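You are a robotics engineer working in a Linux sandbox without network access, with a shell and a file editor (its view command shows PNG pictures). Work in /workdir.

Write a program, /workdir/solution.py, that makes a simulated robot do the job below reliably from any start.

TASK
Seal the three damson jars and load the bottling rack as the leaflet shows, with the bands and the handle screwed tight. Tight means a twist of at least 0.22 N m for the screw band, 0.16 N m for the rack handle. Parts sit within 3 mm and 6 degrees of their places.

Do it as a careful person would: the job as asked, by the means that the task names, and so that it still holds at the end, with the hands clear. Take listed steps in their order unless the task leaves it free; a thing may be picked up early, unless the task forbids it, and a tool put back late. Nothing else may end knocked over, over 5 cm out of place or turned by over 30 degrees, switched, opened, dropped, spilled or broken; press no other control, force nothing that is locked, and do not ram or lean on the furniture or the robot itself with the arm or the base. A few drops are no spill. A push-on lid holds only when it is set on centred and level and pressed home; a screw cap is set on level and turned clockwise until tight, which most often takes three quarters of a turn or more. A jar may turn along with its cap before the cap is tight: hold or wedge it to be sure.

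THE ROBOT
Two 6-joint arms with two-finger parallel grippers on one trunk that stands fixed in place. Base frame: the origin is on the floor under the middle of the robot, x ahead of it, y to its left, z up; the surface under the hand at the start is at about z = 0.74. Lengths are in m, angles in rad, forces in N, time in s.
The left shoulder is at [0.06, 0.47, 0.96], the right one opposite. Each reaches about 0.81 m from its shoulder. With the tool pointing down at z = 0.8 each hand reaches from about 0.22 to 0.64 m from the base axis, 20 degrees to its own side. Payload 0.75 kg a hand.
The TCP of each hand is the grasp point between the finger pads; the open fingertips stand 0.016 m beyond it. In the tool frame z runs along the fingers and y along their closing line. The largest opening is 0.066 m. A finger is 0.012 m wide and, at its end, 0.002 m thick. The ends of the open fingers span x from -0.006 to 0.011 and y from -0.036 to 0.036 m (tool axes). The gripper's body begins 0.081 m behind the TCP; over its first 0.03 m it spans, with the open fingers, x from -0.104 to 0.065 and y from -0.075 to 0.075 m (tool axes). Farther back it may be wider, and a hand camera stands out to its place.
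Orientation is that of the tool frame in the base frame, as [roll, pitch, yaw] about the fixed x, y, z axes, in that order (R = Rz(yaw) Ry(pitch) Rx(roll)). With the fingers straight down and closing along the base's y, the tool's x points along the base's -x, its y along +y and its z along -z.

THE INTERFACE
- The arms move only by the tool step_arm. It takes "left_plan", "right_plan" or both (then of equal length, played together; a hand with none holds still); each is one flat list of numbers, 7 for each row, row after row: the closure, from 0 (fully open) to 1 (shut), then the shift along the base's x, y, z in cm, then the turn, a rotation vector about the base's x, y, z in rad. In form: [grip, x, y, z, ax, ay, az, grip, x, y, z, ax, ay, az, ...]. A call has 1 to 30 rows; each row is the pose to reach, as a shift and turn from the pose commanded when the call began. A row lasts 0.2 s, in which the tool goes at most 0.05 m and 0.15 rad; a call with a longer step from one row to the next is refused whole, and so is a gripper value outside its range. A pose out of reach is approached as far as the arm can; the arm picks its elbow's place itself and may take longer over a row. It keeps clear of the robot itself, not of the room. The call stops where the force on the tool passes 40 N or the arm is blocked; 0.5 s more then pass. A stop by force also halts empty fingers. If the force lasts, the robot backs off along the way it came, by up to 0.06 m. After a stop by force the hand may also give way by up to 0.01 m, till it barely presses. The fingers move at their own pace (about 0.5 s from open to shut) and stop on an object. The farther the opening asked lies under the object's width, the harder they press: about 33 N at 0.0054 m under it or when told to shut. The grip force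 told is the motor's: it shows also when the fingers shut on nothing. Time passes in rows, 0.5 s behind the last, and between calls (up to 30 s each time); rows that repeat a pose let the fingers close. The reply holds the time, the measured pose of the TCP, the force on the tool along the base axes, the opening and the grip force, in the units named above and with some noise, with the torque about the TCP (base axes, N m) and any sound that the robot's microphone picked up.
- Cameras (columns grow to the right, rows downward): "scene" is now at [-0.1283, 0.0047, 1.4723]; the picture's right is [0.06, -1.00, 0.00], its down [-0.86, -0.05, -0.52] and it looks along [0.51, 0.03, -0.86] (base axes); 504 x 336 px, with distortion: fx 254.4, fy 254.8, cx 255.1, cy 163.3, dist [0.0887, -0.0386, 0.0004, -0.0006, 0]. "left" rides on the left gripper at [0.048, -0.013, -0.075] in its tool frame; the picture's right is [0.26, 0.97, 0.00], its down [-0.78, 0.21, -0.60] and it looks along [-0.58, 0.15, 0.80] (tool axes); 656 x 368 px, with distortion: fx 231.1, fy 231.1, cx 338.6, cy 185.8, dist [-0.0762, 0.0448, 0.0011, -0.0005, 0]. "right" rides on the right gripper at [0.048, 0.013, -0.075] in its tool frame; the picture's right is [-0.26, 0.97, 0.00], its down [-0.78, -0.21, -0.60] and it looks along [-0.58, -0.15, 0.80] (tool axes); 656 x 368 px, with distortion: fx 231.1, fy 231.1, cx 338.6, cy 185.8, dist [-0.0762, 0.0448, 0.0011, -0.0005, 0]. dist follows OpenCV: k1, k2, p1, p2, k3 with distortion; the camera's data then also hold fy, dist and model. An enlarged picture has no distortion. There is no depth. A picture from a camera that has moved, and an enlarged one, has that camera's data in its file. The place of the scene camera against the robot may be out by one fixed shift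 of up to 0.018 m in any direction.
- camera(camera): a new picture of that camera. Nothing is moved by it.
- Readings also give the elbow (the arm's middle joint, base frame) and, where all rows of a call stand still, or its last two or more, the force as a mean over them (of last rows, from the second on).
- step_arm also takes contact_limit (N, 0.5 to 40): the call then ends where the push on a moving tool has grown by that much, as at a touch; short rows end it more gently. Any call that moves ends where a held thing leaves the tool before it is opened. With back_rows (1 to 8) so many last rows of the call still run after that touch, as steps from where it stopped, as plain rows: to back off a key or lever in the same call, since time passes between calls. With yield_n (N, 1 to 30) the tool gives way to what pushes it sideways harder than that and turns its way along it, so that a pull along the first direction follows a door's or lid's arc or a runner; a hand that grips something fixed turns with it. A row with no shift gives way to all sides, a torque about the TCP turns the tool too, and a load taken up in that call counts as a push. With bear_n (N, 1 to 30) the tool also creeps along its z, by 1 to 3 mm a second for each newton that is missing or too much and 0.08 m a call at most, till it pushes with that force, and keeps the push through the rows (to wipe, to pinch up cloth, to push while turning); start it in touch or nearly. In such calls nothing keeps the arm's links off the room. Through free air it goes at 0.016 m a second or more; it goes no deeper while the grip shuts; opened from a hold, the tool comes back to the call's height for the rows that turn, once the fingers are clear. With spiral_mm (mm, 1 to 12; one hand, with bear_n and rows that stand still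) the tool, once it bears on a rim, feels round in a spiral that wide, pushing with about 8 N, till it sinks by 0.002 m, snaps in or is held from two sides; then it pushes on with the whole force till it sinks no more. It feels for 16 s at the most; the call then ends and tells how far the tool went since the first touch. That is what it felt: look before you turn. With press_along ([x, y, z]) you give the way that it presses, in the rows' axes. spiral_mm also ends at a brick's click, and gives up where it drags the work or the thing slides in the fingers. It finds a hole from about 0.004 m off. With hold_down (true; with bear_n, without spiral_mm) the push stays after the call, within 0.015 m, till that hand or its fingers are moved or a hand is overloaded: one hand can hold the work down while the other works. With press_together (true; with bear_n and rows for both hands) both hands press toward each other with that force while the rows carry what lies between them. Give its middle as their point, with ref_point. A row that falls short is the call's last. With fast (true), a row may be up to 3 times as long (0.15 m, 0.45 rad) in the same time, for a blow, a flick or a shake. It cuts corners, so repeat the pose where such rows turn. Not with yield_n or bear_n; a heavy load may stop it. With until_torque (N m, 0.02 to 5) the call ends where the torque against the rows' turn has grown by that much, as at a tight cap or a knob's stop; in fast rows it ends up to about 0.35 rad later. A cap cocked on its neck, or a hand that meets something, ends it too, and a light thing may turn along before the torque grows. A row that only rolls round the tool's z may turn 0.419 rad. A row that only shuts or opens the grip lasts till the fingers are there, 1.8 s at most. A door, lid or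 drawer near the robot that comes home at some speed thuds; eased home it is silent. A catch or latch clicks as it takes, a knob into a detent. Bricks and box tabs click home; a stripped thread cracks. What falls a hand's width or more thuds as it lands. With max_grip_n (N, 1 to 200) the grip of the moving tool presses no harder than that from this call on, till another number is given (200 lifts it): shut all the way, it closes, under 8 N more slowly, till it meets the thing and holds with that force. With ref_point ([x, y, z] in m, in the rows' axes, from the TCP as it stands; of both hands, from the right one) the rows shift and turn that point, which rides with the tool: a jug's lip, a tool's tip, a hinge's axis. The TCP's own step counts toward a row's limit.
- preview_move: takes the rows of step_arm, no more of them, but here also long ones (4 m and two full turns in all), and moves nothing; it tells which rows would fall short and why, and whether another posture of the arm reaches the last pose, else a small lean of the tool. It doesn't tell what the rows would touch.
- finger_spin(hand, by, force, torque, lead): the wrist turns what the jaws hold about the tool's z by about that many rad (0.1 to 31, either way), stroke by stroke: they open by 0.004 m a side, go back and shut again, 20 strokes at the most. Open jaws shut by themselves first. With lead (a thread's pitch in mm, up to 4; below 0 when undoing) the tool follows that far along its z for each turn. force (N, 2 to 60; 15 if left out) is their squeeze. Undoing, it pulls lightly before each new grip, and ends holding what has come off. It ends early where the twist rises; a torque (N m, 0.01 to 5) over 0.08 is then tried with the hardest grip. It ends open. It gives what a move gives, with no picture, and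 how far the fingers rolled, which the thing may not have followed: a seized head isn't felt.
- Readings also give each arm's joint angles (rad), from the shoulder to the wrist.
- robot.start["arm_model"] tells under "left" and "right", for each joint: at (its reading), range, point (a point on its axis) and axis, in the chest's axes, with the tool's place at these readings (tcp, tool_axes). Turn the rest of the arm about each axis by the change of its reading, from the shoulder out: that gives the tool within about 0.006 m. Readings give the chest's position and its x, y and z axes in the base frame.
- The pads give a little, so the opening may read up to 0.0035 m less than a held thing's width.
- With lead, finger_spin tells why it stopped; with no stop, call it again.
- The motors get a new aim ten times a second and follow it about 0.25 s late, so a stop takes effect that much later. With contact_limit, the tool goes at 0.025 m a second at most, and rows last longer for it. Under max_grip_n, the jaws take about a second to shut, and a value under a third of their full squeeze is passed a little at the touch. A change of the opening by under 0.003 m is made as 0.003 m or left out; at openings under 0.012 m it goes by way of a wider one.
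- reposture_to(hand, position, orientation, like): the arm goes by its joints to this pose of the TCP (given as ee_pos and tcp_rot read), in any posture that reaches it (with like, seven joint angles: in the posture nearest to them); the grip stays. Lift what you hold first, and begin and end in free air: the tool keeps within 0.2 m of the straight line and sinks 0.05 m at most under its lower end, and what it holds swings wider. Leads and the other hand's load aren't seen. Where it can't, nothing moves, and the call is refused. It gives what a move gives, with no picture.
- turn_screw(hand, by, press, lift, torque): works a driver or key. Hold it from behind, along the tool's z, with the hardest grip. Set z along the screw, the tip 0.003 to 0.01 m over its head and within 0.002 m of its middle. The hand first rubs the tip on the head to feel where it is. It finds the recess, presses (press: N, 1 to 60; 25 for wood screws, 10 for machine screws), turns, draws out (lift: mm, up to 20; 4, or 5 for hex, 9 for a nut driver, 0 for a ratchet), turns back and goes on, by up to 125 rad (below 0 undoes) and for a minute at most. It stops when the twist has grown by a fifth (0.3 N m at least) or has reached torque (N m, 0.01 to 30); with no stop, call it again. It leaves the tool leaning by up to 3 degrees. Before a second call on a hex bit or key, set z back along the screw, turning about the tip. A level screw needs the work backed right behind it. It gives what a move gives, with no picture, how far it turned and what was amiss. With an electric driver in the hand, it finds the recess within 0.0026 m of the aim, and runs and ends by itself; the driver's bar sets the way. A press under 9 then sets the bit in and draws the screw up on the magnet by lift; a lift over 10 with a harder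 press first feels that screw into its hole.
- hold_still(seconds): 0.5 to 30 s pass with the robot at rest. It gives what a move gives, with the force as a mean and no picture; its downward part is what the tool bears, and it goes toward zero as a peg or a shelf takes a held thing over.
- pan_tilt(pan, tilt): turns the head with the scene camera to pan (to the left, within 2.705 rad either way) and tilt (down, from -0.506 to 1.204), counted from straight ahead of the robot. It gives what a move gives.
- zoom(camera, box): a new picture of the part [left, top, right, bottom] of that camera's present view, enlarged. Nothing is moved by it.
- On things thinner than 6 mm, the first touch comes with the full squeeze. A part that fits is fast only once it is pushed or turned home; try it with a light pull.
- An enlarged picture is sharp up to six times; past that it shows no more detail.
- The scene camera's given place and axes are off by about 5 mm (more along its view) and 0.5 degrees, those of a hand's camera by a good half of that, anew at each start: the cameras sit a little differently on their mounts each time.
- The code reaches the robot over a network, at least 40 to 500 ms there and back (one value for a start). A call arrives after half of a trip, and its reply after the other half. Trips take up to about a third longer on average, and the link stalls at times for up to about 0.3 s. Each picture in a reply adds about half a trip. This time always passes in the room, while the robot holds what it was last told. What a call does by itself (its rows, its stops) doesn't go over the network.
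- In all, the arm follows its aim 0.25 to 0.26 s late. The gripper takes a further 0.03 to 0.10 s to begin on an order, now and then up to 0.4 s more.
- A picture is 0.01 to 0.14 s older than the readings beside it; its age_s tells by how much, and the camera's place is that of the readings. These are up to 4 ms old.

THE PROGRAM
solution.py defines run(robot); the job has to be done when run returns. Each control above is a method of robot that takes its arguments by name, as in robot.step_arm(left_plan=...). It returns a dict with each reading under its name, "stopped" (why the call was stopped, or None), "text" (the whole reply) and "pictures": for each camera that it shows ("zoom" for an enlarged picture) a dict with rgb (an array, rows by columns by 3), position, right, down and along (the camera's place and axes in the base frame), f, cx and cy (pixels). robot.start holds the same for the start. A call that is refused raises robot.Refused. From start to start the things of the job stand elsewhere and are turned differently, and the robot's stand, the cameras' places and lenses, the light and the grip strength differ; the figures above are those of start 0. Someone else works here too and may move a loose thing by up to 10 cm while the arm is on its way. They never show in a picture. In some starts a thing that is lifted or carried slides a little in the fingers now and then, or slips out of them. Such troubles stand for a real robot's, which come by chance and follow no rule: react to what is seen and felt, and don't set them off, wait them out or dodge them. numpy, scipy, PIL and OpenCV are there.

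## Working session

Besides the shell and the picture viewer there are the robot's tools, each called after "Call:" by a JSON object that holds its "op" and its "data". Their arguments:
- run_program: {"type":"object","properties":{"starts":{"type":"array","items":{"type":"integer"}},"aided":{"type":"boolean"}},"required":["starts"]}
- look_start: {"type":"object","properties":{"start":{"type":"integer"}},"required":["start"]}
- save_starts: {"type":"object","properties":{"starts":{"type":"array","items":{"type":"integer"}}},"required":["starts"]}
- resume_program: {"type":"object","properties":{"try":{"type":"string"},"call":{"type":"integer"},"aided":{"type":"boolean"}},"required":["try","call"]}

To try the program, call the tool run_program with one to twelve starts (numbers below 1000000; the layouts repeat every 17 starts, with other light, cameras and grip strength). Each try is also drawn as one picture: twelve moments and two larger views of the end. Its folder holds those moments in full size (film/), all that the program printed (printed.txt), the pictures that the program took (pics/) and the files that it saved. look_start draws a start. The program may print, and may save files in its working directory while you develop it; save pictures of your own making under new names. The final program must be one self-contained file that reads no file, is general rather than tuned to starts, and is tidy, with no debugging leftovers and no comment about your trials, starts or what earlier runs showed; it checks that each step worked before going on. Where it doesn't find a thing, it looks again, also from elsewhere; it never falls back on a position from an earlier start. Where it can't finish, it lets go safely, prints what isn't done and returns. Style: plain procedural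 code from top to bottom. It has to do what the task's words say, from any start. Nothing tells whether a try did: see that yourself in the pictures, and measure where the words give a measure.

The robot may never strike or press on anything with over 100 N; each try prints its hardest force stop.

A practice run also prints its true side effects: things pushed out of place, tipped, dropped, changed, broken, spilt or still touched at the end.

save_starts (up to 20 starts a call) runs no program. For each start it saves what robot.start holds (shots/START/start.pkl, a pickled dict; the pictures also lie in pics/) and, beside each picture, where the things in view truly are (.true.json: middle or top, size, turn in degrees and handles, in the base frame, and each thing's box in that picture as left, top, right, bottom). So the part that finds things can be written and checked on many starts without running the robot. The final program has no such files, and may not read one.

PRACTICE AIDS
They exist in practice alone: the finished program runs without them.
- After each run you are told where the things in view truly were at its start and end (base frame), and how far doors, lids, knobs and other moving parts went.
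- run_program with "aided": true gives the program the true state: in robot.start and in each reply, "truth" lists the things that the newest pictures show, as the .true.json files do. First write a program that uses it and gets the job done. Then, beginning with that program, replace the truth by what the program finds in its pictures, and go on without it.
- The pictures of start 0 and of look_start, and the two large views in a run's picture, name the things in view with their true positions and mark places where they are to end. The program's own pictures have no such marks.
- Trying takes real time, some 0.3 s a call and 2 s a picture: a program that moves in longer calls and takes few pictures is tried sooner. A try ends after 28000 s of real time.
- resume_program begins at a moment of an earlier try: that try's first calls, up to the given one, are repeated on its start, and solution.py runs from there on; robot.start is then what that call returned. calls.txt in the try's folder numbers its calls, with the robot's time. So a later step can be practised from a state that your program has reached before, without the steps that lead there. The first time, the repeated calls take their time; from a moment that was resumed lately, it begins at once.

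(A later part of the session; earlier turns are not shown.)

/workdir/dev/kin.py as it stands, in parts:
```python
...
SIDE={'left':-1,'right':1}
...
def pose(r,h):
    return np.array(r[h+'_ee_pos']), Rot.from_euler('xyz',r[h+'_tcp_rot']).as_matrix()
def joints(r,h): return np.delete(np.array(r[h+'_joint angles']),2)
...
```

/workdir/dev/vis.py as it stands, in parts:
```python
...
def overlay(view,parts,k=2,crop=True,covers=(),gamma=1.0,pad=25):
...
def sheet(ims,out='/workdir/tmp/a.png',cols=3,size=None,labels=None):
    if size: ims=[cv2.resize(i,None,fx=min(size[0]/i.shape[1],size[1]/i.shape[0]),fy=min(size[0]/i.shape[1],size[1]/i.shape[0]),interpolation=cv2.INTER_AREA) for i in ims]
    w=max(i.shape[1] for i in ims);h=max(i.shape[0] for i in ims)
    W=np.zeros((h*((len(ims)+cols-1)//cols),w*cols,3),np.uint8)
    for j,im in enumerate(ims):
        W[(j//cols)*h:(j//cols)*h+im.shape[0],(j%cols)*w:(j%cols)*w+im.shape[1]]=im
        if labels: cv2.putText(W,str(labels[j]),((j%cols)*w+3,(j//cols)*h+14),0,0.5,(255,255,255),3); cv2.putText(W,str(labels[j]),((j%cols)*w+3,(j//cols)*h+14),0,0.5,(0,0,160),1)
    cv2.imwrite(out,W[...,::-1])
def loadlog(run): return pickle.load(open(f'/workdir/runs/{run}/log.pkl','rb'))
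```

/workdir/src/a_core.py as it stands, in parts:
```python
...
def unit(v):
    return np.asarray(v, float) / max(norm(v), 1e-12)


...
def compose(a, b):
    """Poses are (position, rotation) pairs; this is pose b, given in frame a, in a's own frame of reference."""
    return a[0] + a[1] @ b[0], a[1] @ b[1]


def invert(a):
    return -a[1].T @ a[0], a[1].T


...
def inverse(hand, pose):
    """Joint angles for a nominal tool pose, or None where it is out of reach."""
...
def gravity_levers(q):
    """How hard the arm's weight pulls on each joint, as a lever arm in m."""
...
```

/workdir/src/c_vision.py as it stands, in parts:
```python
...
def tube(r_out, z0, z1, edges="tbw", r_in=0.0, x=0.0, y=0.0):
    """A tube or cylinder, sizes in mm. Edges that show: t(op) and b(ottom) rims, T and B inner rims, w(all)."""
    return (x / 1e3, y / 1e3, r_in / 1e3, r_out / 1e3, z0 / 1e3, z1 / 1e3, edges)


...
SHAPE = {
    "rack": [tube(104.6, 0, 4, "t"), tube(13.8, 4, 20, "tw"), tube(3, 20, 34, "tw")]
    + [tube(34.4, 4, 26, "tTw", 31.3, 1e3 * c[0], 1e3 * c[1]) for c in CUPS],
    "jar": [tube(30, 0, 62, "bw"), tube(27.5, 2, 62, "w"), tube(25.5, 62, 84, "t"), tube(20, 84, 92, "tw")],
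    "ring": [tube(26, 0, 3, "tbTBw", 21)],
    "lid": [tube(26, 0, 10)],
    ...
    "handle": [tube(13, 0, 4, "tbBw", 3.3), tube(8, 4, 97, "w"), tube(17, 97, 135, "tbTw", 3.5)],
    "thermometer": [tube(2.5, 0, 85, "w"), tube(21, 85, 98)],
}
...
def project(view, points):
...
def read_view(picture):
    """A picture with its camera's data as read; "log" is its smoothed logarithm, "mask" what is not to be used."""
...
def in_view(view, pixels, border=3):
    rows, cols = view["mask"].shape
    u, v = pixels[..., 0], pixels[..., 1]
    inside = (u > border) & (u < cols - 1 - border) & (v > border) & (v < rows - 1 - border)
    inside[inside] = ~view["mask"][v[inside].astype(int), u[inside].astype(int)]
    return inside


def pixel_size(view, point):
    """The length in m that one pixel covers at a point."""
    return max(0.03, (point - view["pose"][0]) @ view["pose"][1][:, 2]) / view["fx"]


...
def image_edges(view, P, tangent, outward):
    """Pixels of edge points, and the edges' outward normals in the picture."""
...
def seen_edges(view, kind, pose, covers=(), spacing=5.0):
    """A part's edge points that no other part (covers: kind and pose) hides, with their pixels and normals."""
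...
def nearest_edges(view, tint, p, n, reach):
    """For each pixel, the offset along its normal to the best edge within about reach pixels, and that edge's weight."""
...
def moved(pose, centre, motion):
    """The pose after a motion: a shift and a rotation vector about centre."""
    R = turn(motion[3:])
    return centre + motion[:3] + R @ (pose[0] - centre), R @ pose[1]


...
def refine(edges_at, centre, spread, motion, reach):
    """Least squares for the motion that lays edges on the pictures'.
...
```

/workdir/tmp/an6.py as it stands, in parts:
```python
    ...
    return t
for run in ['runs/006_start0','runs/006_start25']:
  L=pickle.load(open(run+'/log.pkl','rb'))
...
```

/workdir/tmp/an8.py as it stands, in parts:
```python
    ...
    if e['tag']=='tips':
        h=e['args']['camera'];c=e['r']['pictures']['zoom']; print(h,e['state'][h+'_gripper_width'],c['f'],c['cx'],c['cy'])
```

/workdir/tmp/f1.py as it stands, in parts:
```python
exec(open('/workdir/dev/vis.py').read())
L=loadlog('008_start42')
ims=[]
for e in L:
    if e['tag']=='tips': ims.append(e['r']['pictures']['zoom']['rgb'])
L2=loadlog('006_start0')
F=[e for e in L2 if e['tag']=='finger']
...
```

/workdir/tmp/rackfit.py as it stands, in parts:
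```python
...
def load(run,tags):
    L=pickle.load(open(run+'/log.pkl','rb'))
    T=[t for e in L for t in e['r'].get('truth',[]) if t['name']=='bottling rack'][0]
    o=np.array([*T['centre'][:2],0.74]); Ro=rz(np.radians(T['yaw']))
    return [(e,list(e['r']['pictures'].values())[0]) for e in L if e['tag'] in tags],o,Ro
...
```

View /workdir/tmp/a.png

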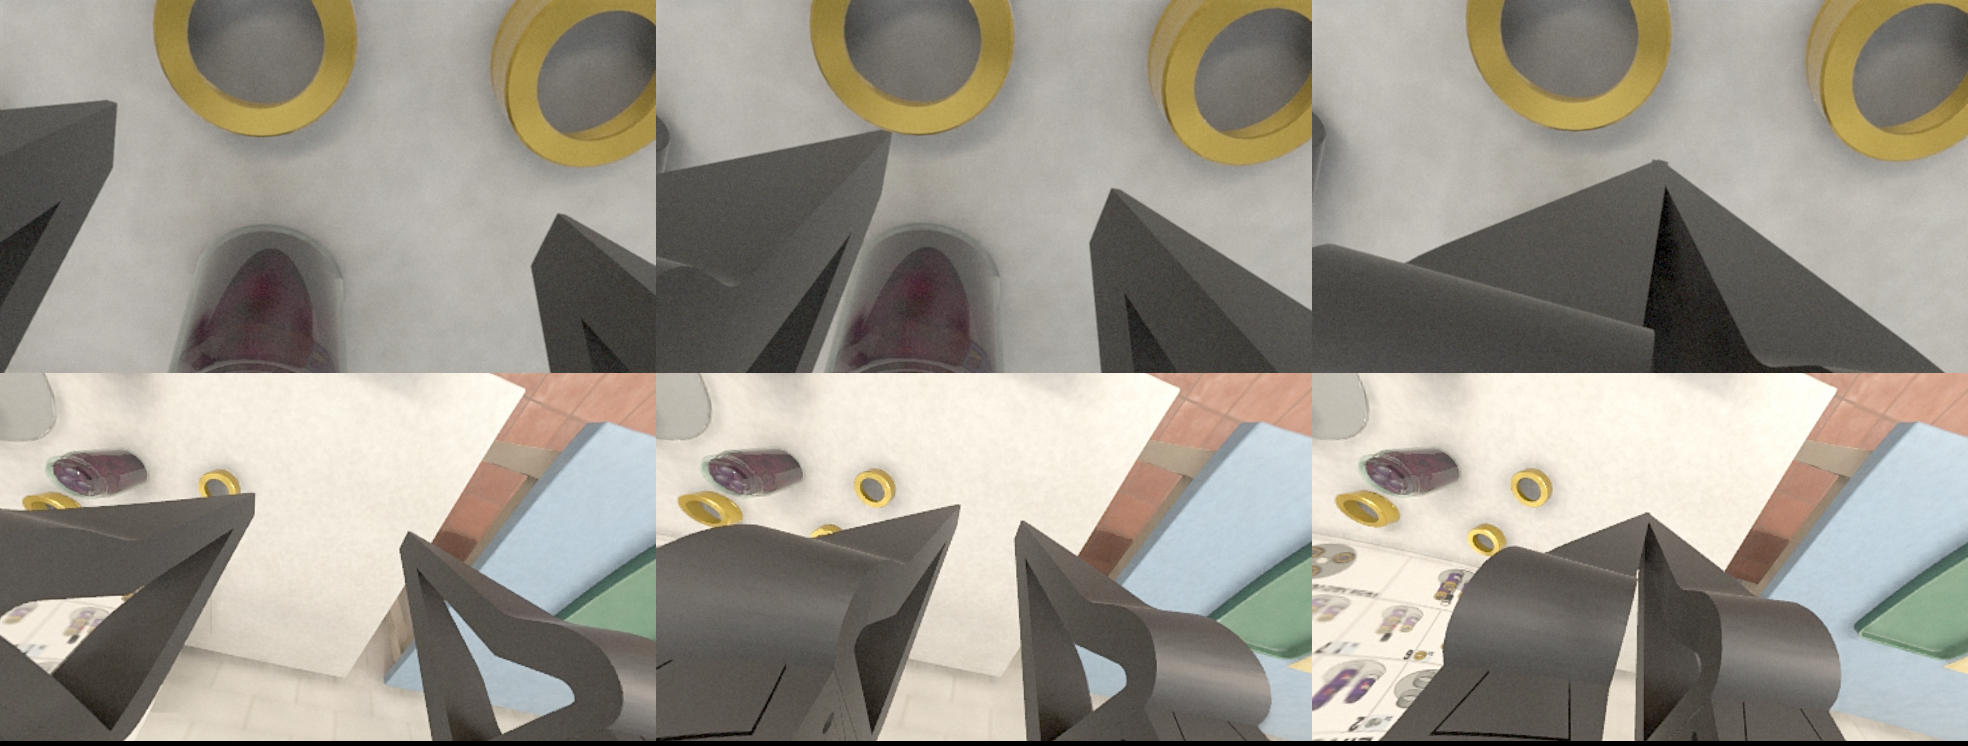

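```bash
cd /workdir; cat > tmp/f2.py <<'E'
exec(open('/workdir/dev/vis.py').read())
def rpose(r,h): return np.array(r[h+'_ee_pos']), Rotation.from_euler('xyz',r[h+'_tcp_rot']).as_matrix()
D=[]
for e in loadlog('008_start42'):
    if e['tag']=='tips': D.append(('42',e['args']['camera'],e['r']['pictures']['zoom'],e['state']))
for run in ('006_start0','006_start25'):
  for e in loadlog(run):
    if e['tag']=='finger': h=e['args']['camera']; D.append((run[-2:],h,e['r']['pictures'][h],e['state']))
G={}
for run,h,pic,st in D:
    w=st[h+'_gripper_width']
    if w<0.02: continue
    v=read_view(pic); v['pose']=compose(invert(rpose(st,h)),v['pose']); G.setdefault((run,h),[]).append((v,w))
def edges(w,geo):
    P=[];T=[];O=[]
    xa,xb,th,ux,uy,lx,ly=geo
    for s in(-1,1):
        A=np.array([xa,s*w*500,16]);B=np.array([xb,s*w*500,16]);A2=A+[0,s*th,0]
        for a,b,o,n in[(A,B,[0,-s,1],8),(A2,A2+np.array([ux,s*uy,-49])*0.4,[1,s,1],12),(B,B+np.array([lx,s*ly,-66])*0.4,[-1,-s,0],12)]:
            t=(np.arange(n)+1)/(n+1); P+=list(a+t[:,None]*(b-a)); T+=[unit(b-a)]*n; O+=[unit(o)]*n
    return np.array(P)/1e3,np.array(T),np.array(O)
geo=np.array([7.1,-2.5,1.5,12,23.5,-23.5,5.5]); M={k:np.zeros(6) for k in G}
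c=np.array([0,0,0.016])
for it in range(3):
  R=[]
  for k,S in G.items():
    def at(m):
        out=[]
        for v,w in S:
            P,T,O=edges(w,geo); p,Rm=moved((np.zeros(3),EYE),c,m); P=p+P@Rm.T
            out.append((v,-np.ones(3)/3,P)+image_edges(v,P,T@Rm.T,O@Rm.T))
        return out
    f=refine(at,c,[.004]*3+[.005]*3,M[k],0.005); M[k]=f['motion']; print(k,f['good'],f['motion']*1000)
    for (v,w),(v_,t,P,p,n) in zip(S,at(M[k])):
        off,wt=nearest_edges(v,t,p,n,max(1.5,0.0007/pixel_size(v,c))); R.append((k,v,w,p+n*off[:,None],n,wt))
  def res(x):
    g=geo.copy(); g[1:]=x[:6]; out=[]
    for k,v,w,q,n,wt in R:
        m=x[6+6*list(G).index(k):][:6]/1e3
        P,T,O=edges(w,g); p,Rm=moved((np.zeros(3),EYE),c,m); out.append(((project(v,p+P@Rm.T)-q)*n).sum(1)*pixel_size(v,c)*1e3*wt)
    return np.r_[np.concatenate(out),(x[6:].reshape(-1,6)*[.02,.02,.02,.03,.03,.03]).ravel()]
  s=least_squares(res,np.r_[geo[1:],np.concatenate(list(M.values()))*1e3],loss='soft_l1',f_scale=0.2); geo[1:]=s.x[:6]; print(geo,np.median(np.abs(s.fun)))
print(s.x[6:].reshape(-1,6))
ims=[]
for k,S in G.items():
  for v,w in S[:2 if k[0]=='42' else 1]:
    P,T,O=edges(w,geo); p,Rm=moved((np.zeros(3),EYE),c,M[k]); im=((v['rgb']/255.)**.6*255).astype(np.uint8)
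    for u in project(v,p+P@Rm.T): cv2.circle(im,(int(u[0]+.5),int(u[1]+.5)),1,(255,0,0),-1)
    ims.append(im)
sheet(ims[:6],cols=3)
for k,S in G.items(): print(k,S[0][0]['pose'][0]*1000,S[0][0]['pose'][1].T.ravel()*100)
E
python3 tmp/f2.py
```

```text
('42', 'left') 0.8034188034188035 [-2.71 -0.68  3.07 -6.46  5.6   2.38]
('42', 'right') 0.7785462231106228 [ 1.02  2.87 -1.99 -7.18  4.79 -4.92]
('t0', 'left') 0.8071787637472152 [ 1.3  -3.84 -3.14 -3.21  2.69 -0.63]
('t0', 'right') 0.83203125 [ 5.58 -0.17 -2.65  1.49  6.08 -4.27]
('25', 'left') 0.75 [-1.69  2.1  -3.88 -1.11  2.73 -0.57]
('25', 'right') 0.80859375 [ 1.45 -3.57 -0.24 -1.26  5.08  1.29]
[  7.1   -2.41   2.45  10.92  17.94 -25.04   6.94] 0.09894953020079113
('42', 'left') 0.9663865546218487 [-2.76 -0.6   3.27  1.36 -2.95  4.82]
('42', 'right') 0.9099817851737693 [ 0.89  2.85 -1.76 -9.7  -1.57 -3.09]
('t0', 'left') 0.9567445051670074 [ 1.19 -3.74 -2.69  0.16 -1.54  3.85]
('t0', 'right') 0.9921875 [ 5.54 -0.23 -2.22 -0.61 -0.43 -6.37]
('25', 'left') 0.890625 [-1.75  2.2  -3.49  1.29 -1.12  2.25]
('25', 'right') 0.97265625 [ 1.38 -3.67  0.23 -0.45 -1.45 -0.52]
[  7.1   -2.45   2.27  10.83  19.17 -24.81   6.9 ] 0.0923955894681614
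('42', 'left') 0.9915966386554622 [-2.74 -0.6   3.27  1.07 -1.4   4.55]
('42', 'right') 0.9475799447518808 [  0.92   2.85  -1.78 -10.4    0.89  -3.28]
('t0', 'left') 0.9507687260210513 [ 1.21 -3.75 -2.71  0.21  0.25  3.58]
('t0', 'right') 0.9921875 [ 5.55 -0.23 -2.23 -0.76  0.92 -6.3 ]
('25', 'left') 0.89453125 [-1.73  2.19 -3.51  1.49  0.82  2.  ]
('25', 'right') 0.97265625 [ 1.41 -3.67  0.21 -0.67  0.48 -0.51]
[  7.1   -2.45   2.27  10.83  19.21 -24.77   6.89] 0.09103832114154073
[[ -2.76  -0.6    3.37  -0.48  -1.63   4.58]
 [  0.94   2.77  -1.71 -16.22  -1.03 -10.33]
 [  1.23  -3.74  -2.73   1.61   0.67   4.61]
 [  5.61  -0.25  -2.3   -4.82   2.39  -9.02]
 [ -1.77   2.2   -3.6    5.32  -1.79   6.06]
 [  1.42  -3.65   0.21   0.31   1.42  -0.02]]
('42', 'left') [ 47.42 -12.53 -74.99] [ 25.57  96.68  -0.16 -77.59  20.42 -59.69 -57.67  15.38  80.23]
('42', 'right') [ 47.99  13.07 -74.66] [-25.8   96.62  -0.09 -77.53 -20.75 -59.66 -57.65 -15.32  80.26]
('t0', 'left') [ 49.42 -12.9  -75.28] [ 25.62  96.66   0.06 -77.54  20.59 -59.69 -57.71  15.25  80.23]
('t0', 'right') [ 48.47  12.6  -74.24] [-25.54  96.68   0.13 -77.46 -20.38 -59.87 -57.86 -15.39  80.1 ]
('25', 'left') [ 47.82 -11.98 -75.05] [ 25.57  96.68  -0.01 -77.54  20.5  -59.73 -57.74  15.28  80.2 ]
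('25', 'right') [ 48.31  13.09 -74.37] [-25.64  96.66   0.08 -77.54 -20.52 -59.72 -57.71 -15.38  80.21]
```

View /workdir/tmp/a.png

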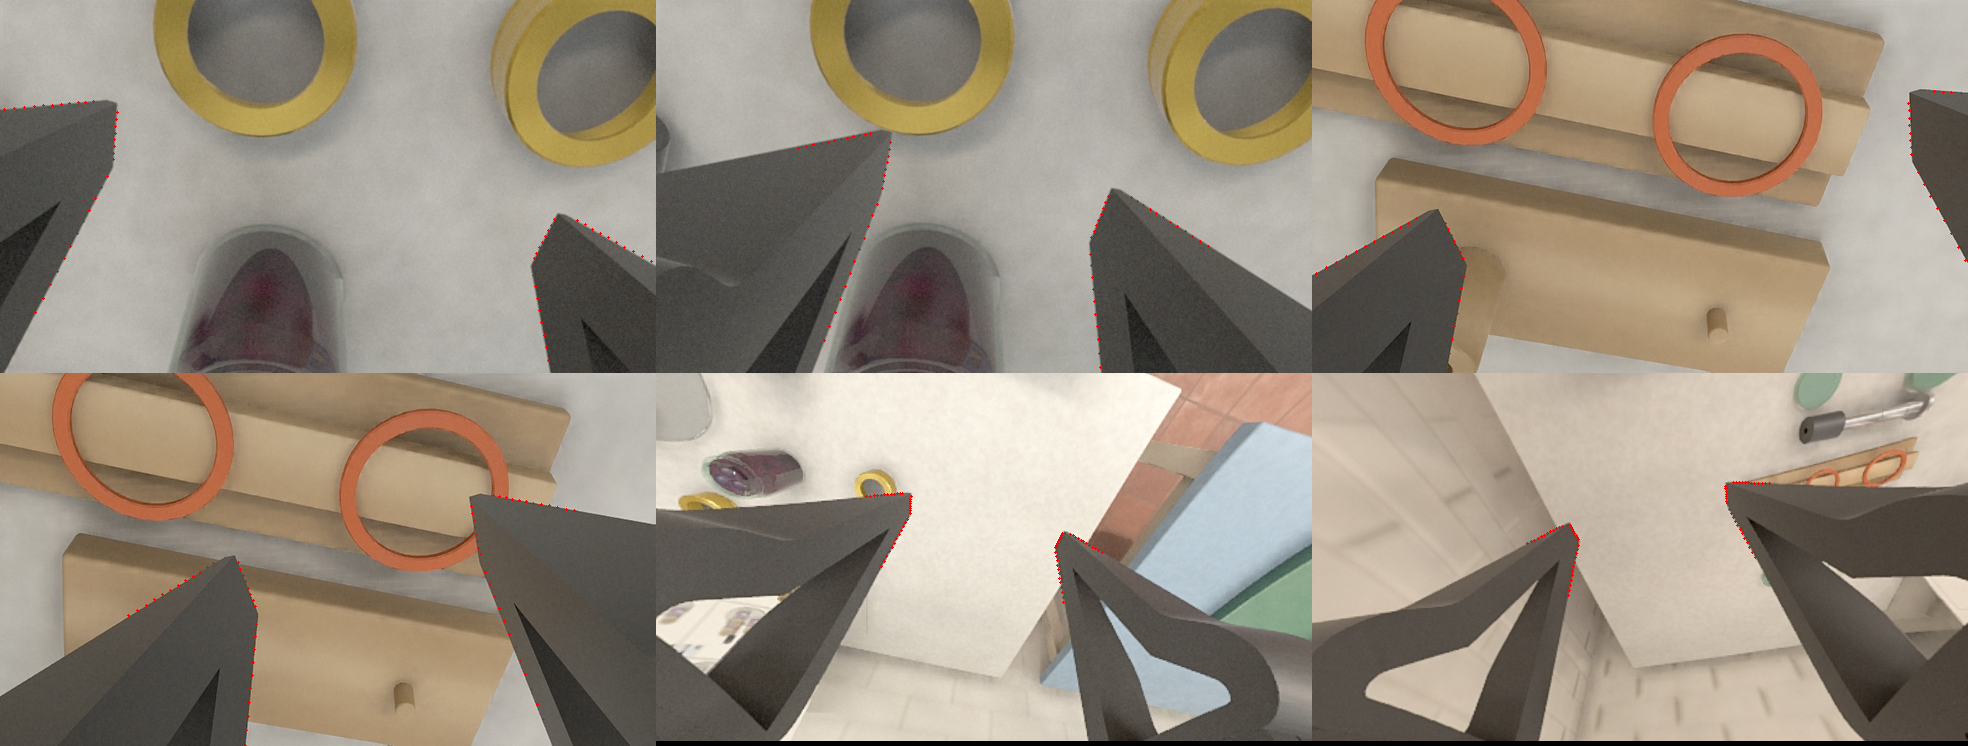

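```bash
cd /workdir; python3 - <<'E'
s=open('tmp/f2.py').read()
s=s.replace("def edges(w,geo):","def edges(w,geo,h):").replace("    xa,xb,th,ux,uy,lx,ly=geo\n    for s in(-1,1):\n","    for s in(-1,1):\n        xa,xb,th,ux,uy,lx,ly=geo[:7]\n        if s!=SIDE[h]: th,uy,ly=geo[7:]\n")
s=s.replace("geo=np.array([7.1,-2.5,1.5,12,23.5,-23.5,5.5])","geo=np.array([7.1,-2.5,2.2,11,19,-24.8,6.9,2.2,19,6.9])")
s=s.replace("edges(w,geo)","edges(w,geo,k[1])").replace("edges(w,g)","edges(w,g,k[1])").replace("g[1:]=x[:6]","g[1:]=x[:9]").replace("x[6+6*","x[9+6*").replace("x[6:]","x[9:]").replace("s.x[:6]","s.x[:9]")
s=s.replace("[.02,.02,.02,.03,.03,.03]).ravel()]","[.02,.02,.02,.1,.1,.1]).ravel(),(x[:9]-geo[1:])*0.05]")
open('tmp/f3.py','w').write(s)
E
python3 tmp/f3.py | tail -22
```

```text
('25', 'left') 0.890625 [-1.52  2.18 -3.5   0.96  1.08  1.18]
('25', 'right') 0.9765625 [ 1.58 -3.65  0.23  0.22  0.44  0.33]
[  7.1   -2.64   1.89  10.64  19.54 -25.41   6.88   1.47  19.94   7.37] 0.09177360283404132
('42', 'left') 1.0 [-2.56 -0.62  3.25 -0.65 -2.18  3.43]
('42', 'right') 0.9444444444444444 [  1.14   2.86  -1.78 -10.59   2.    -2.8 ]
('t0', 'left') 0.9607308116555213 [ 1.41 -3.77 -2.72 -0.77 -0.2   2.4 ]
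('t0', 'right') 0.9921875 [ 5.72 -0.22 -2.27 -0.37  0.53 -5.68]
('25', 'left') 0.89453125 [-1.52  2.18 -3.49  0.9   0.96  1.25]
('25', 'right') 0.9765625 [ 1.58 -3.65  0.22  0.15  0.3   0.22]
[  7.1   -2.65   1.89  10.61  19.58 -25.35   6.87   1.44  20.07   7.35] 0.09158206410136938
[[-2.54 -0.63  3.37 -1.53 -0.21  3.18]
 [ 1.1   2.81 -1.61 -7.34  0.12 -4.01]
 [ 1.42 -3.77 -2.73 -0.78 -0.22  2.26]
 [ 5.74 -0.22 -2.3  -0.91  0.41 -6.45]
 [-1.56  2.18 -3.53  1.2  -0.27  2.72]
 [ 1.59 -3.64  0.2   0.8   0.25  0.54]]
('42', 'left') [ 47.42 -12.53 -74.99] [ 25.57  96.68  -0.16 -77.59  20.42 -59.69 -57.67  15.38  80.23]
('42', 'right') [ 47.99  13.07 -74.66] [-25.8   96.62  -0.09 -77.53 -20.75 -59.66 -57.65 -15.32  80.26]
('t0', 'left') [ 49.42 -12.9  -75.28] [ 25.62  96.66   0.06 -77.54  20.59 -59.69 -57.71  15.25  80.23]
('t0', 'right') [ 48.47  12.6  -74.24] [-25.54  96.68   0.13 -77.46 -20.38 -59.87 -57.86 -15.39  80.1 ]
('25', 'left') [ 47.82 -11.98 -75.05] [ 25.57  96.68  -0.01 -77.54  20.5  -59.73 -57.74  15.28  80.2 ]
('25', 'right') [ 48.31  13.09 -74.37] [-25.64  96.66   0.08 -77.54 -20.52 -59.72 -57.71 -15.38  80.21]
```

```bash
cd /workdir; cat > tmp/dims.py <<'E'
exec(open('/workdir/dev/vis.py').read())
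from scipy.spatial import cKDTree
def fitdims(kind,make,x0,VP,reach=(0.001,0.0007,0.0005,0.0004),prior=0.3):
    x=np.array(x0,float); VP=[list(a) for a in VP]
    for r in reach:
        SHAPE[kind]=make(*x); E=[]
        for v,pose in VP:
            P,p,n=seen_edges(v,kind,pose); ok=in_view(v,p); p,n=p[ok],n[ok]
            off,w=nearest_edges(v,TINT.get(kind),p,n,max(1.5,r/pixel_size(v,pose[0]))); E.append((p+n*off[:,None],n,w))
        def res(y):
            SHAPE[kind]=make(*y[:len(x)]); out=[]
            for i,((v,pose),(q,n0,w)) in enumerate(zip(VP,E)):
                m=y[len(x)+6*i:][:6]/1e3; P,p,n=seen_edges(v,kind,moved(pose,pose[0],m),spacing=2.0)
                j=cKDTree(np.c_[p,20*n]).query(np.c_[q,20*n0])[1]
                out.append(((q-p[j])*n[j]).sum(1)*w*pixel_size(v,pose[0])*1e3)
            return np.r_[np.concatenate(out),(y[:len(x)]-x0)*prior,y[len(x):]*0.01]
        s=least_squares(res,np.r_[x,np.zeros(6*len(VP))]+1e-9,loss='cauchy',f_scale=r*400,diff_step=None,max_nfev=12)
        x=s.x[:len(x)]
        for i,a in enumerate(VP): a[1]=moved(a[1],a[1][0],s.x[len(x)+6*i:][:6]/1e3)
        print(kind,x,np.median(np.abs(s.fun)))
    SHAPE[kind]=make(*x); return VP
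if __name__=='__main__':
    L=loadlog('007_start20'); S=pickle.load(open('tmp/g1.pkl','rb'))
    print([(i,e['tag']) for i,e in enumerate(L) if e['name']=='zoom'])
    G=lambda k:[(read_view(L[i]['r']['pictures']['zoom']),p) for i,kk,p in S if kk==k]
    ims=[]
    for k,make,x0 in [('ring',lambda a,b:[tube(26,0,a,'tbTBw',b)],[3,21.3]),
        ('handle',lambda a,b,c,d,e:[tube(a,0,b,'tbw'),tube(c,b,d,'w'),tube(17,d,135,'tbw')],[13,4,7.6,97,0]),
        ('band',lambda a,b,c,d:[tube(30,0,a,'bwB',b),tube(30,a,c,'tTB',d)],[21,27.5,23,20]),
        ('lid',lambda a:[tube(26,0,a)],[10])]:
        VP=fitdims(k,make,x0,G(k)); ims+=[overlay(v,[(k,p)],gamma=.7) for v,p in VP]
    sheet(ims,cols=3,size=(650,560))
    import json
    print({t['name']:t['size'] for c in('scene','left','right') for t in json.load(open(f'shots/0/pics/000_{c}.true.json'))['things']})
E
python3 tmp/dims.py
```

```text
[(8, 'jarz'), (13, 'jarz'), (18, 'jarz'), (23, 'jarz'), (28, 'bandz'), (33, 'bandz'), (38, 'rackz'), (43, 'rackz'), (49, 'lidz'), (54, 'lidz'), (59, 'handlez'), (64, 'handlez'), (69, 'ringz'), (74, 'ringz'), (79, 'standz'), (84, 'thermoz')]
ring [ 2.11 21.07] 0.04349762462242543
ring [ 2.11 21.07] 0.044068811896910864
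ring [ 2.11 21.08] 0.04390432577005296
ring [ 2.09 21.07] 0.04410667459917044
handle [13.42  3.82  7.7  95.65 -0.  ] 0.14582132543061216
handle [13.41  3.83  7.74 95.41  0.  ] 0.11887447015959335
handle [13.47  3.84  7.82 95.35  0.  ] 0.10472380444807684
handle [13.6   3.79  7.89 95.34 -0.  ] 0.09183031659476693
band [22.79 28.01 22.97 20.22] 0.05747264100414263
band [22.87 27.97 22.85 20.23] 0.06373647168306099
band [22.94 28.01 22.92 20.22] 0.06594946516708741
band [23.   27.98 22.96 20.2 ] 0.05618051928130679
lid [9.07] 0.029497556112203224
lid [9.] 0.029163093325325202
lid [8.99] 0.031352900998198846
lid [8.99] 0.029516329720987482
{'bottling rack': [0.21, 0.21, 0.034], 'damson jar': [0.06, 0.06, 0.092], 'rubber ring': [0.052, 0.052, 0.003], 'glass lid': [0.052, 0.052, 0.01], 'bottling thermometer': [0.042, 0.042, 0.098], 'screw band': [0.06, 0.06, 0.023], 'rack handle': [0.034, 0.034, 0.135], 'ring rest': [0.25, 0.06, 0.018]}
```

View /workdir/tmp/a.png

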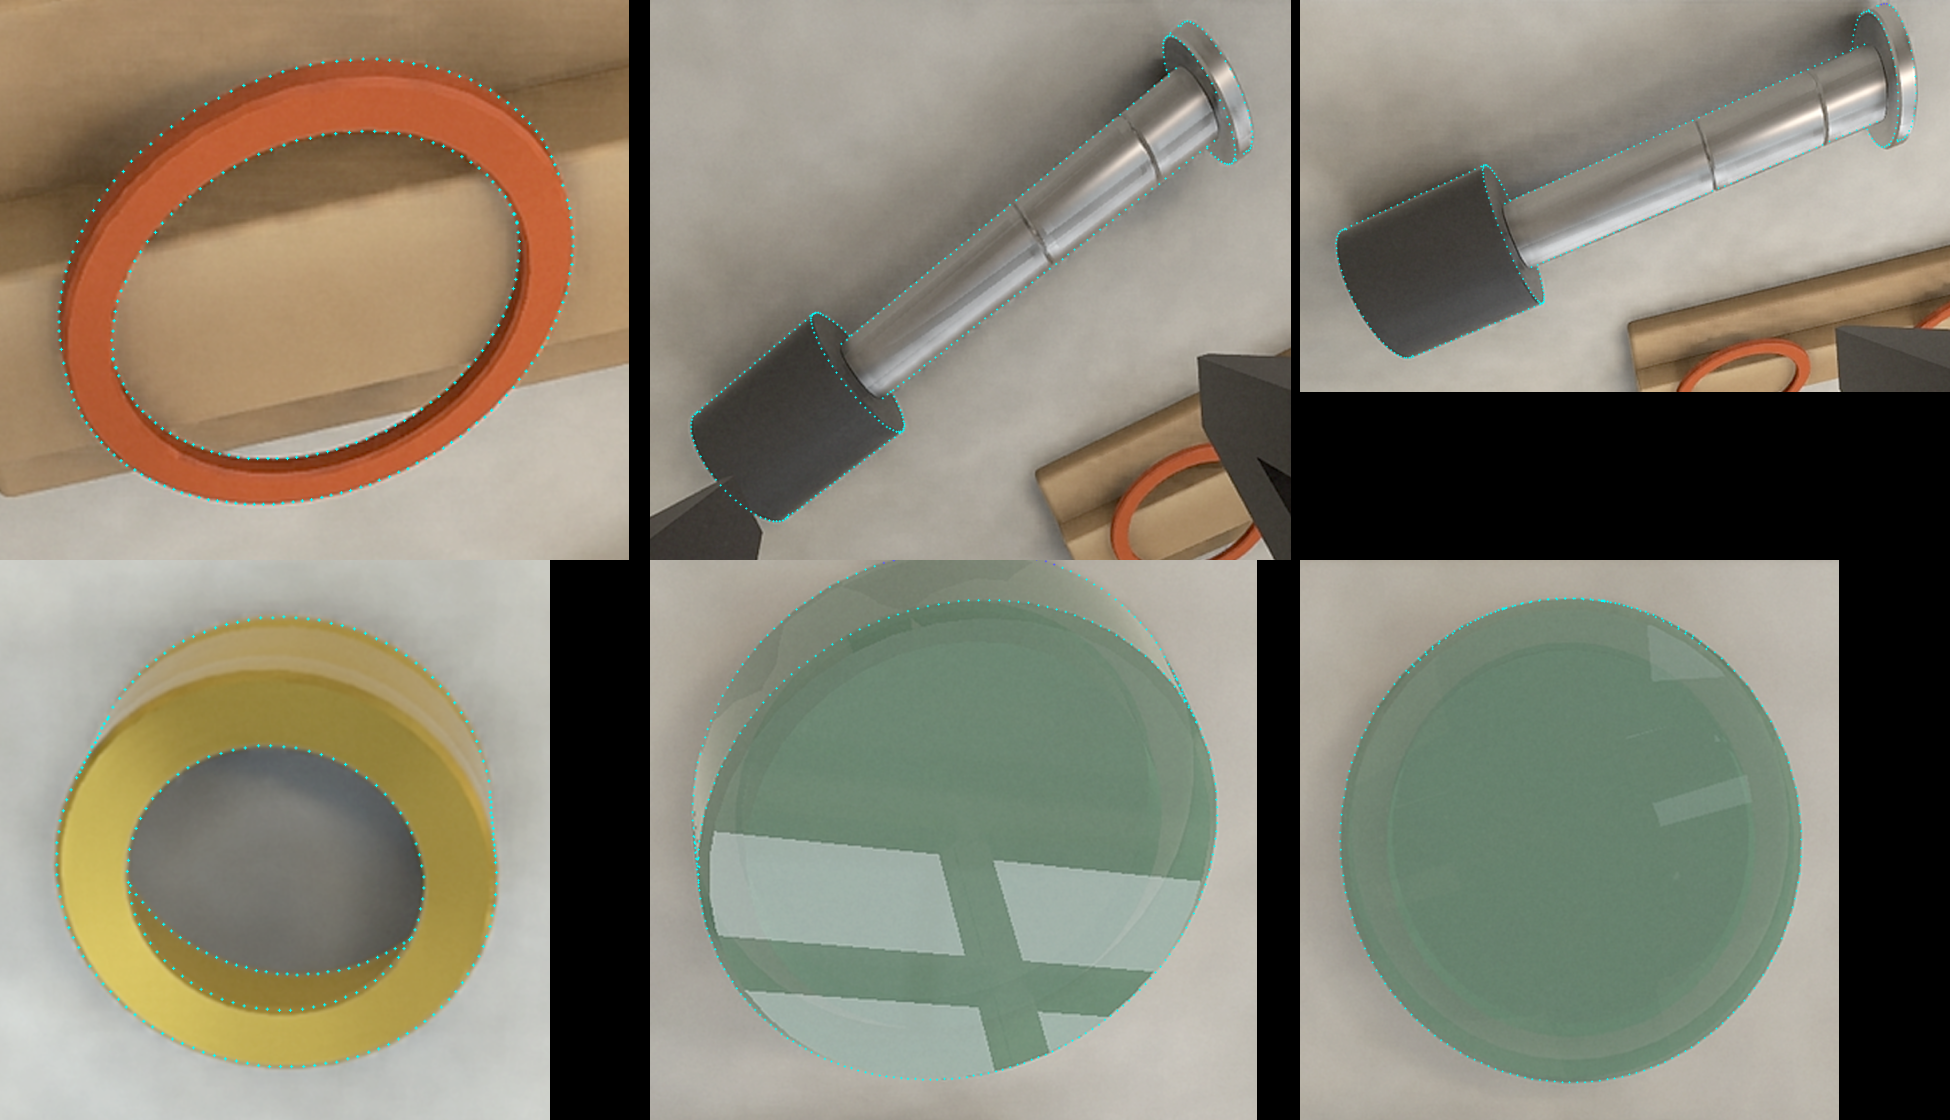

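```bash
cd /workdir; cat > tmp/an9.py <<'E'
exec(open('/workdir/dev/vis.py').read())
np.set_printoptions(precision=1)
def rpose(r,h): return np.array(r[h+'_ee_pos']), Rotation.from_euler('xyz',r[h+'_tcp_rot']).as_matrix()
ALL=[]
for run in ['006_start0','006_start25','007_start20']:
  L=loadlog(run)
  for h in SIDE:
    D=[];pq=None
    for e in L:
        if 'left_ee_pos' not in e['r']: continue
        qc=inverse(h,e['cmd'][h]); q=inverse(h,rpose(e['r'],h))
        if q is None or qc is None: pq=None; continue
        if pq is not None and h+'_plan' in e['args'] and np.abs(q-qc).max()<.07 and e['tag']!='grip': D.append((q-pq,qc-pc,q-qc,gravity_levers(q)))
        pq,pc=q,qc
    ALL+=D
    for j in range(6):
        S=np.array([(d[2][j]*1000,d[3][j],np.sign(d[0][j])) for d in D if abs(d[0][j])>0.004 and d[0][j]*d[1][j]>0])
        g=S[:,1]-[0,.3,.14,0,0,0][j]; A=np.c_[np.ones(len(S)),g,-S[:,2],-S[:,2]*g]
        x=np.linalg.lstsq(np.r_[A,np.diag([0,.01,0,.01])],np.r_[S[:,0],0,0,0,0],rcond=None)[0]
        if run!='007_start20': print(run,h,j,len(S),x,'sd %.1f'%(S[:,0]-A@x).std(),'lever %.2f+-%.2f'%(S[:,1].mean(),S[:,1].std()))
for j in range(6):
        S=np.array([(d[2][j]*1000,d[3][j],np.sign(d[0][j])) for d in ALL if abs(d[0][j])>0.004 and d[0][j]*d[1][j]>0])
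        g=S[:,1]; A=np.c_[np.ones(len(S)),g,-S[:,2],-S[:,2]*np.abs(g)]
        x=np.linalg.lstsq(np.r_[A,np.diag([0,.003,0,.003])],np.r_[S[:,0],0,0,0,0],rcond=None)[0]; print(j,x,(S[:,0]-A@x).std())
E
python3 tmp/an9.py
```

```text
006_start0 left 0 43 [-0.4  0.   2.   0. ] sd 2.2 lever 0.00+-0.00
006_start0 left 1 51 [23.  73.  22.  32.2] sd 3.5 lever 0.31+-0.05
006_start0 left 2 97 [   8.2   71.6   10.9 -134.6] sd 6.4 lever 0.15+-0.01
006_start0 left 3 29 [  -0.7  736.5    0.5 -488.1] sd 4.7 lever 0.00+-0.00
006_start0 left 4 85 [ -0.8 303.9   4.1 107.7] sd 5.2 lever 0.00+-0.00
006_start0 left 5 46 [1.2 0.  4.6 0. ] sd 4.9 lever 0.00+-0.00
006_start0 right 0 25 [-9.7  0.   1.7  0. ] sd 2.0 lever 0.00+-0.00
006_start0 right 1 18 [ -7.7  34.   21.4 -21.4] sd 2.2 lever 0.30+-0.05
006_start0 right 2 31 [ 53.3 182.3   2.7 227.5] sd 13.0 lever 0.15+-0.00
006_start0 right 3 18 [   1.8 -173.     0.4   -2.5] sd 3.5 lever -0.00+-0.00
006_start0 right 4 35 [-16.4 382.   -0.2 289.1] sd 6.1 lever 0.01+-0.00
006_start0 right 5 25 [7.5 0.  2.3 0. ] sd 7.4 lever 0.00+-0.00
006_start25 left 0 34 [-3.3 -0.   2.   0. ] sd 1.6 lever 0.00+-0.00
006_start25 left 1 35 [ 11.  -33.6  19.   80.1] sd 2.4 lever 0.32+-0.04
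006_start25 left 2 38 [ 25.1 752.7   7.5 143.6] sd 5.9 lever 0.15+-0.01
006_start25 left 3 28 [   2.3  564.9    2.9 -745.9] sd 7.5 lever 0.00+-0.00
006_start25 left 4 35 [ -14.4  576.5    7.9 -150.8] sd 4.2 lever 0.01+-0.01
006_start25 left 5 38 [ 1.6 -0.   5.7  0. ] sd 6.5 lever 0.00+-0.00
006_start25 right 0 43 [0.2 0.  2.6 0. ] sd 1.6 lever 0.00+-0.00
006_start25 right 1 57 [23.1 65.  19.  55.6] sd 2.9 lever 0.32+-0.05
006_start25 right 2 106 [   3.7  338.4    9.9 -148.6] sd 4.0 lever 0.15+-0.01
006_start25 right 3 26 [   0.5  399.7   -0.  -175.4] sd 3.9 lever -0.00+-0.00
006_start25 right 4 94 [ -3.3 574.5   3.5 536.6] sd 3.4 lever 0.00+-0.00
006_start25 right 5 45 [-0.8  0.   5.1  0. ] sd 3.8 lever 0.00+-0.00Traceback (most recent call last):
  File "/workdir/tmp/an9.py", line 18, in <module>
    g=S[:,1]-[0,.3,.14,0,0,0][j]; A=np.c_[np.ones(len(S)),g,-S[:,2],-S[:,2]*g]
      ~^^^^^
IndexError: too many indices for array: array is 1-dimensional, but 2 were indexed
```

```bash
cd /workdir; python3 - <<'E'
s=open('src/c_vision.py').read()
a=s.index('    "ring": [tube'); b=s.index('    "thermometer"')
s=s[:a]+'''    "ring": [tube(26, 0, 2.4, "tbTBw", 21)],
    "lid": [tube(26, 0, 9.2)],
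    "band": [tube(30, 0, 21.4, "bBw", 28), tube(30, 21.4, 22.8, "tTB", 20.2)],
    "handle": [tube(13.3, 0, 3.9, "tbBw", 3.3), tube(7.5, 3.9, 95.2, "w"), tube(17, 95.2, 135, "tbTw", 3.5)],
'''+s[b:]
open('src/c_vision.py','w').write(s)
E
cat > tmp/j1.py <<'E'
exec(open('/workdir/dev/vis.py').read())
L=loadlog('007_start20')
ims=[]
for i in (8,13,18,23):
    im=L[i]['r']['pictures']['zoom']['rgb']; im=((im/255.)**0.6*255).astype(np.uint8); ims.append(cv2.resize(im[:,120:540],None,fx=2.2,fy=2.2,interpolation=cv2.INTER_CUBIC))
sheet(ims,cols=2)
E
python3 tmp/j1.py
```

```text
(no output)
```

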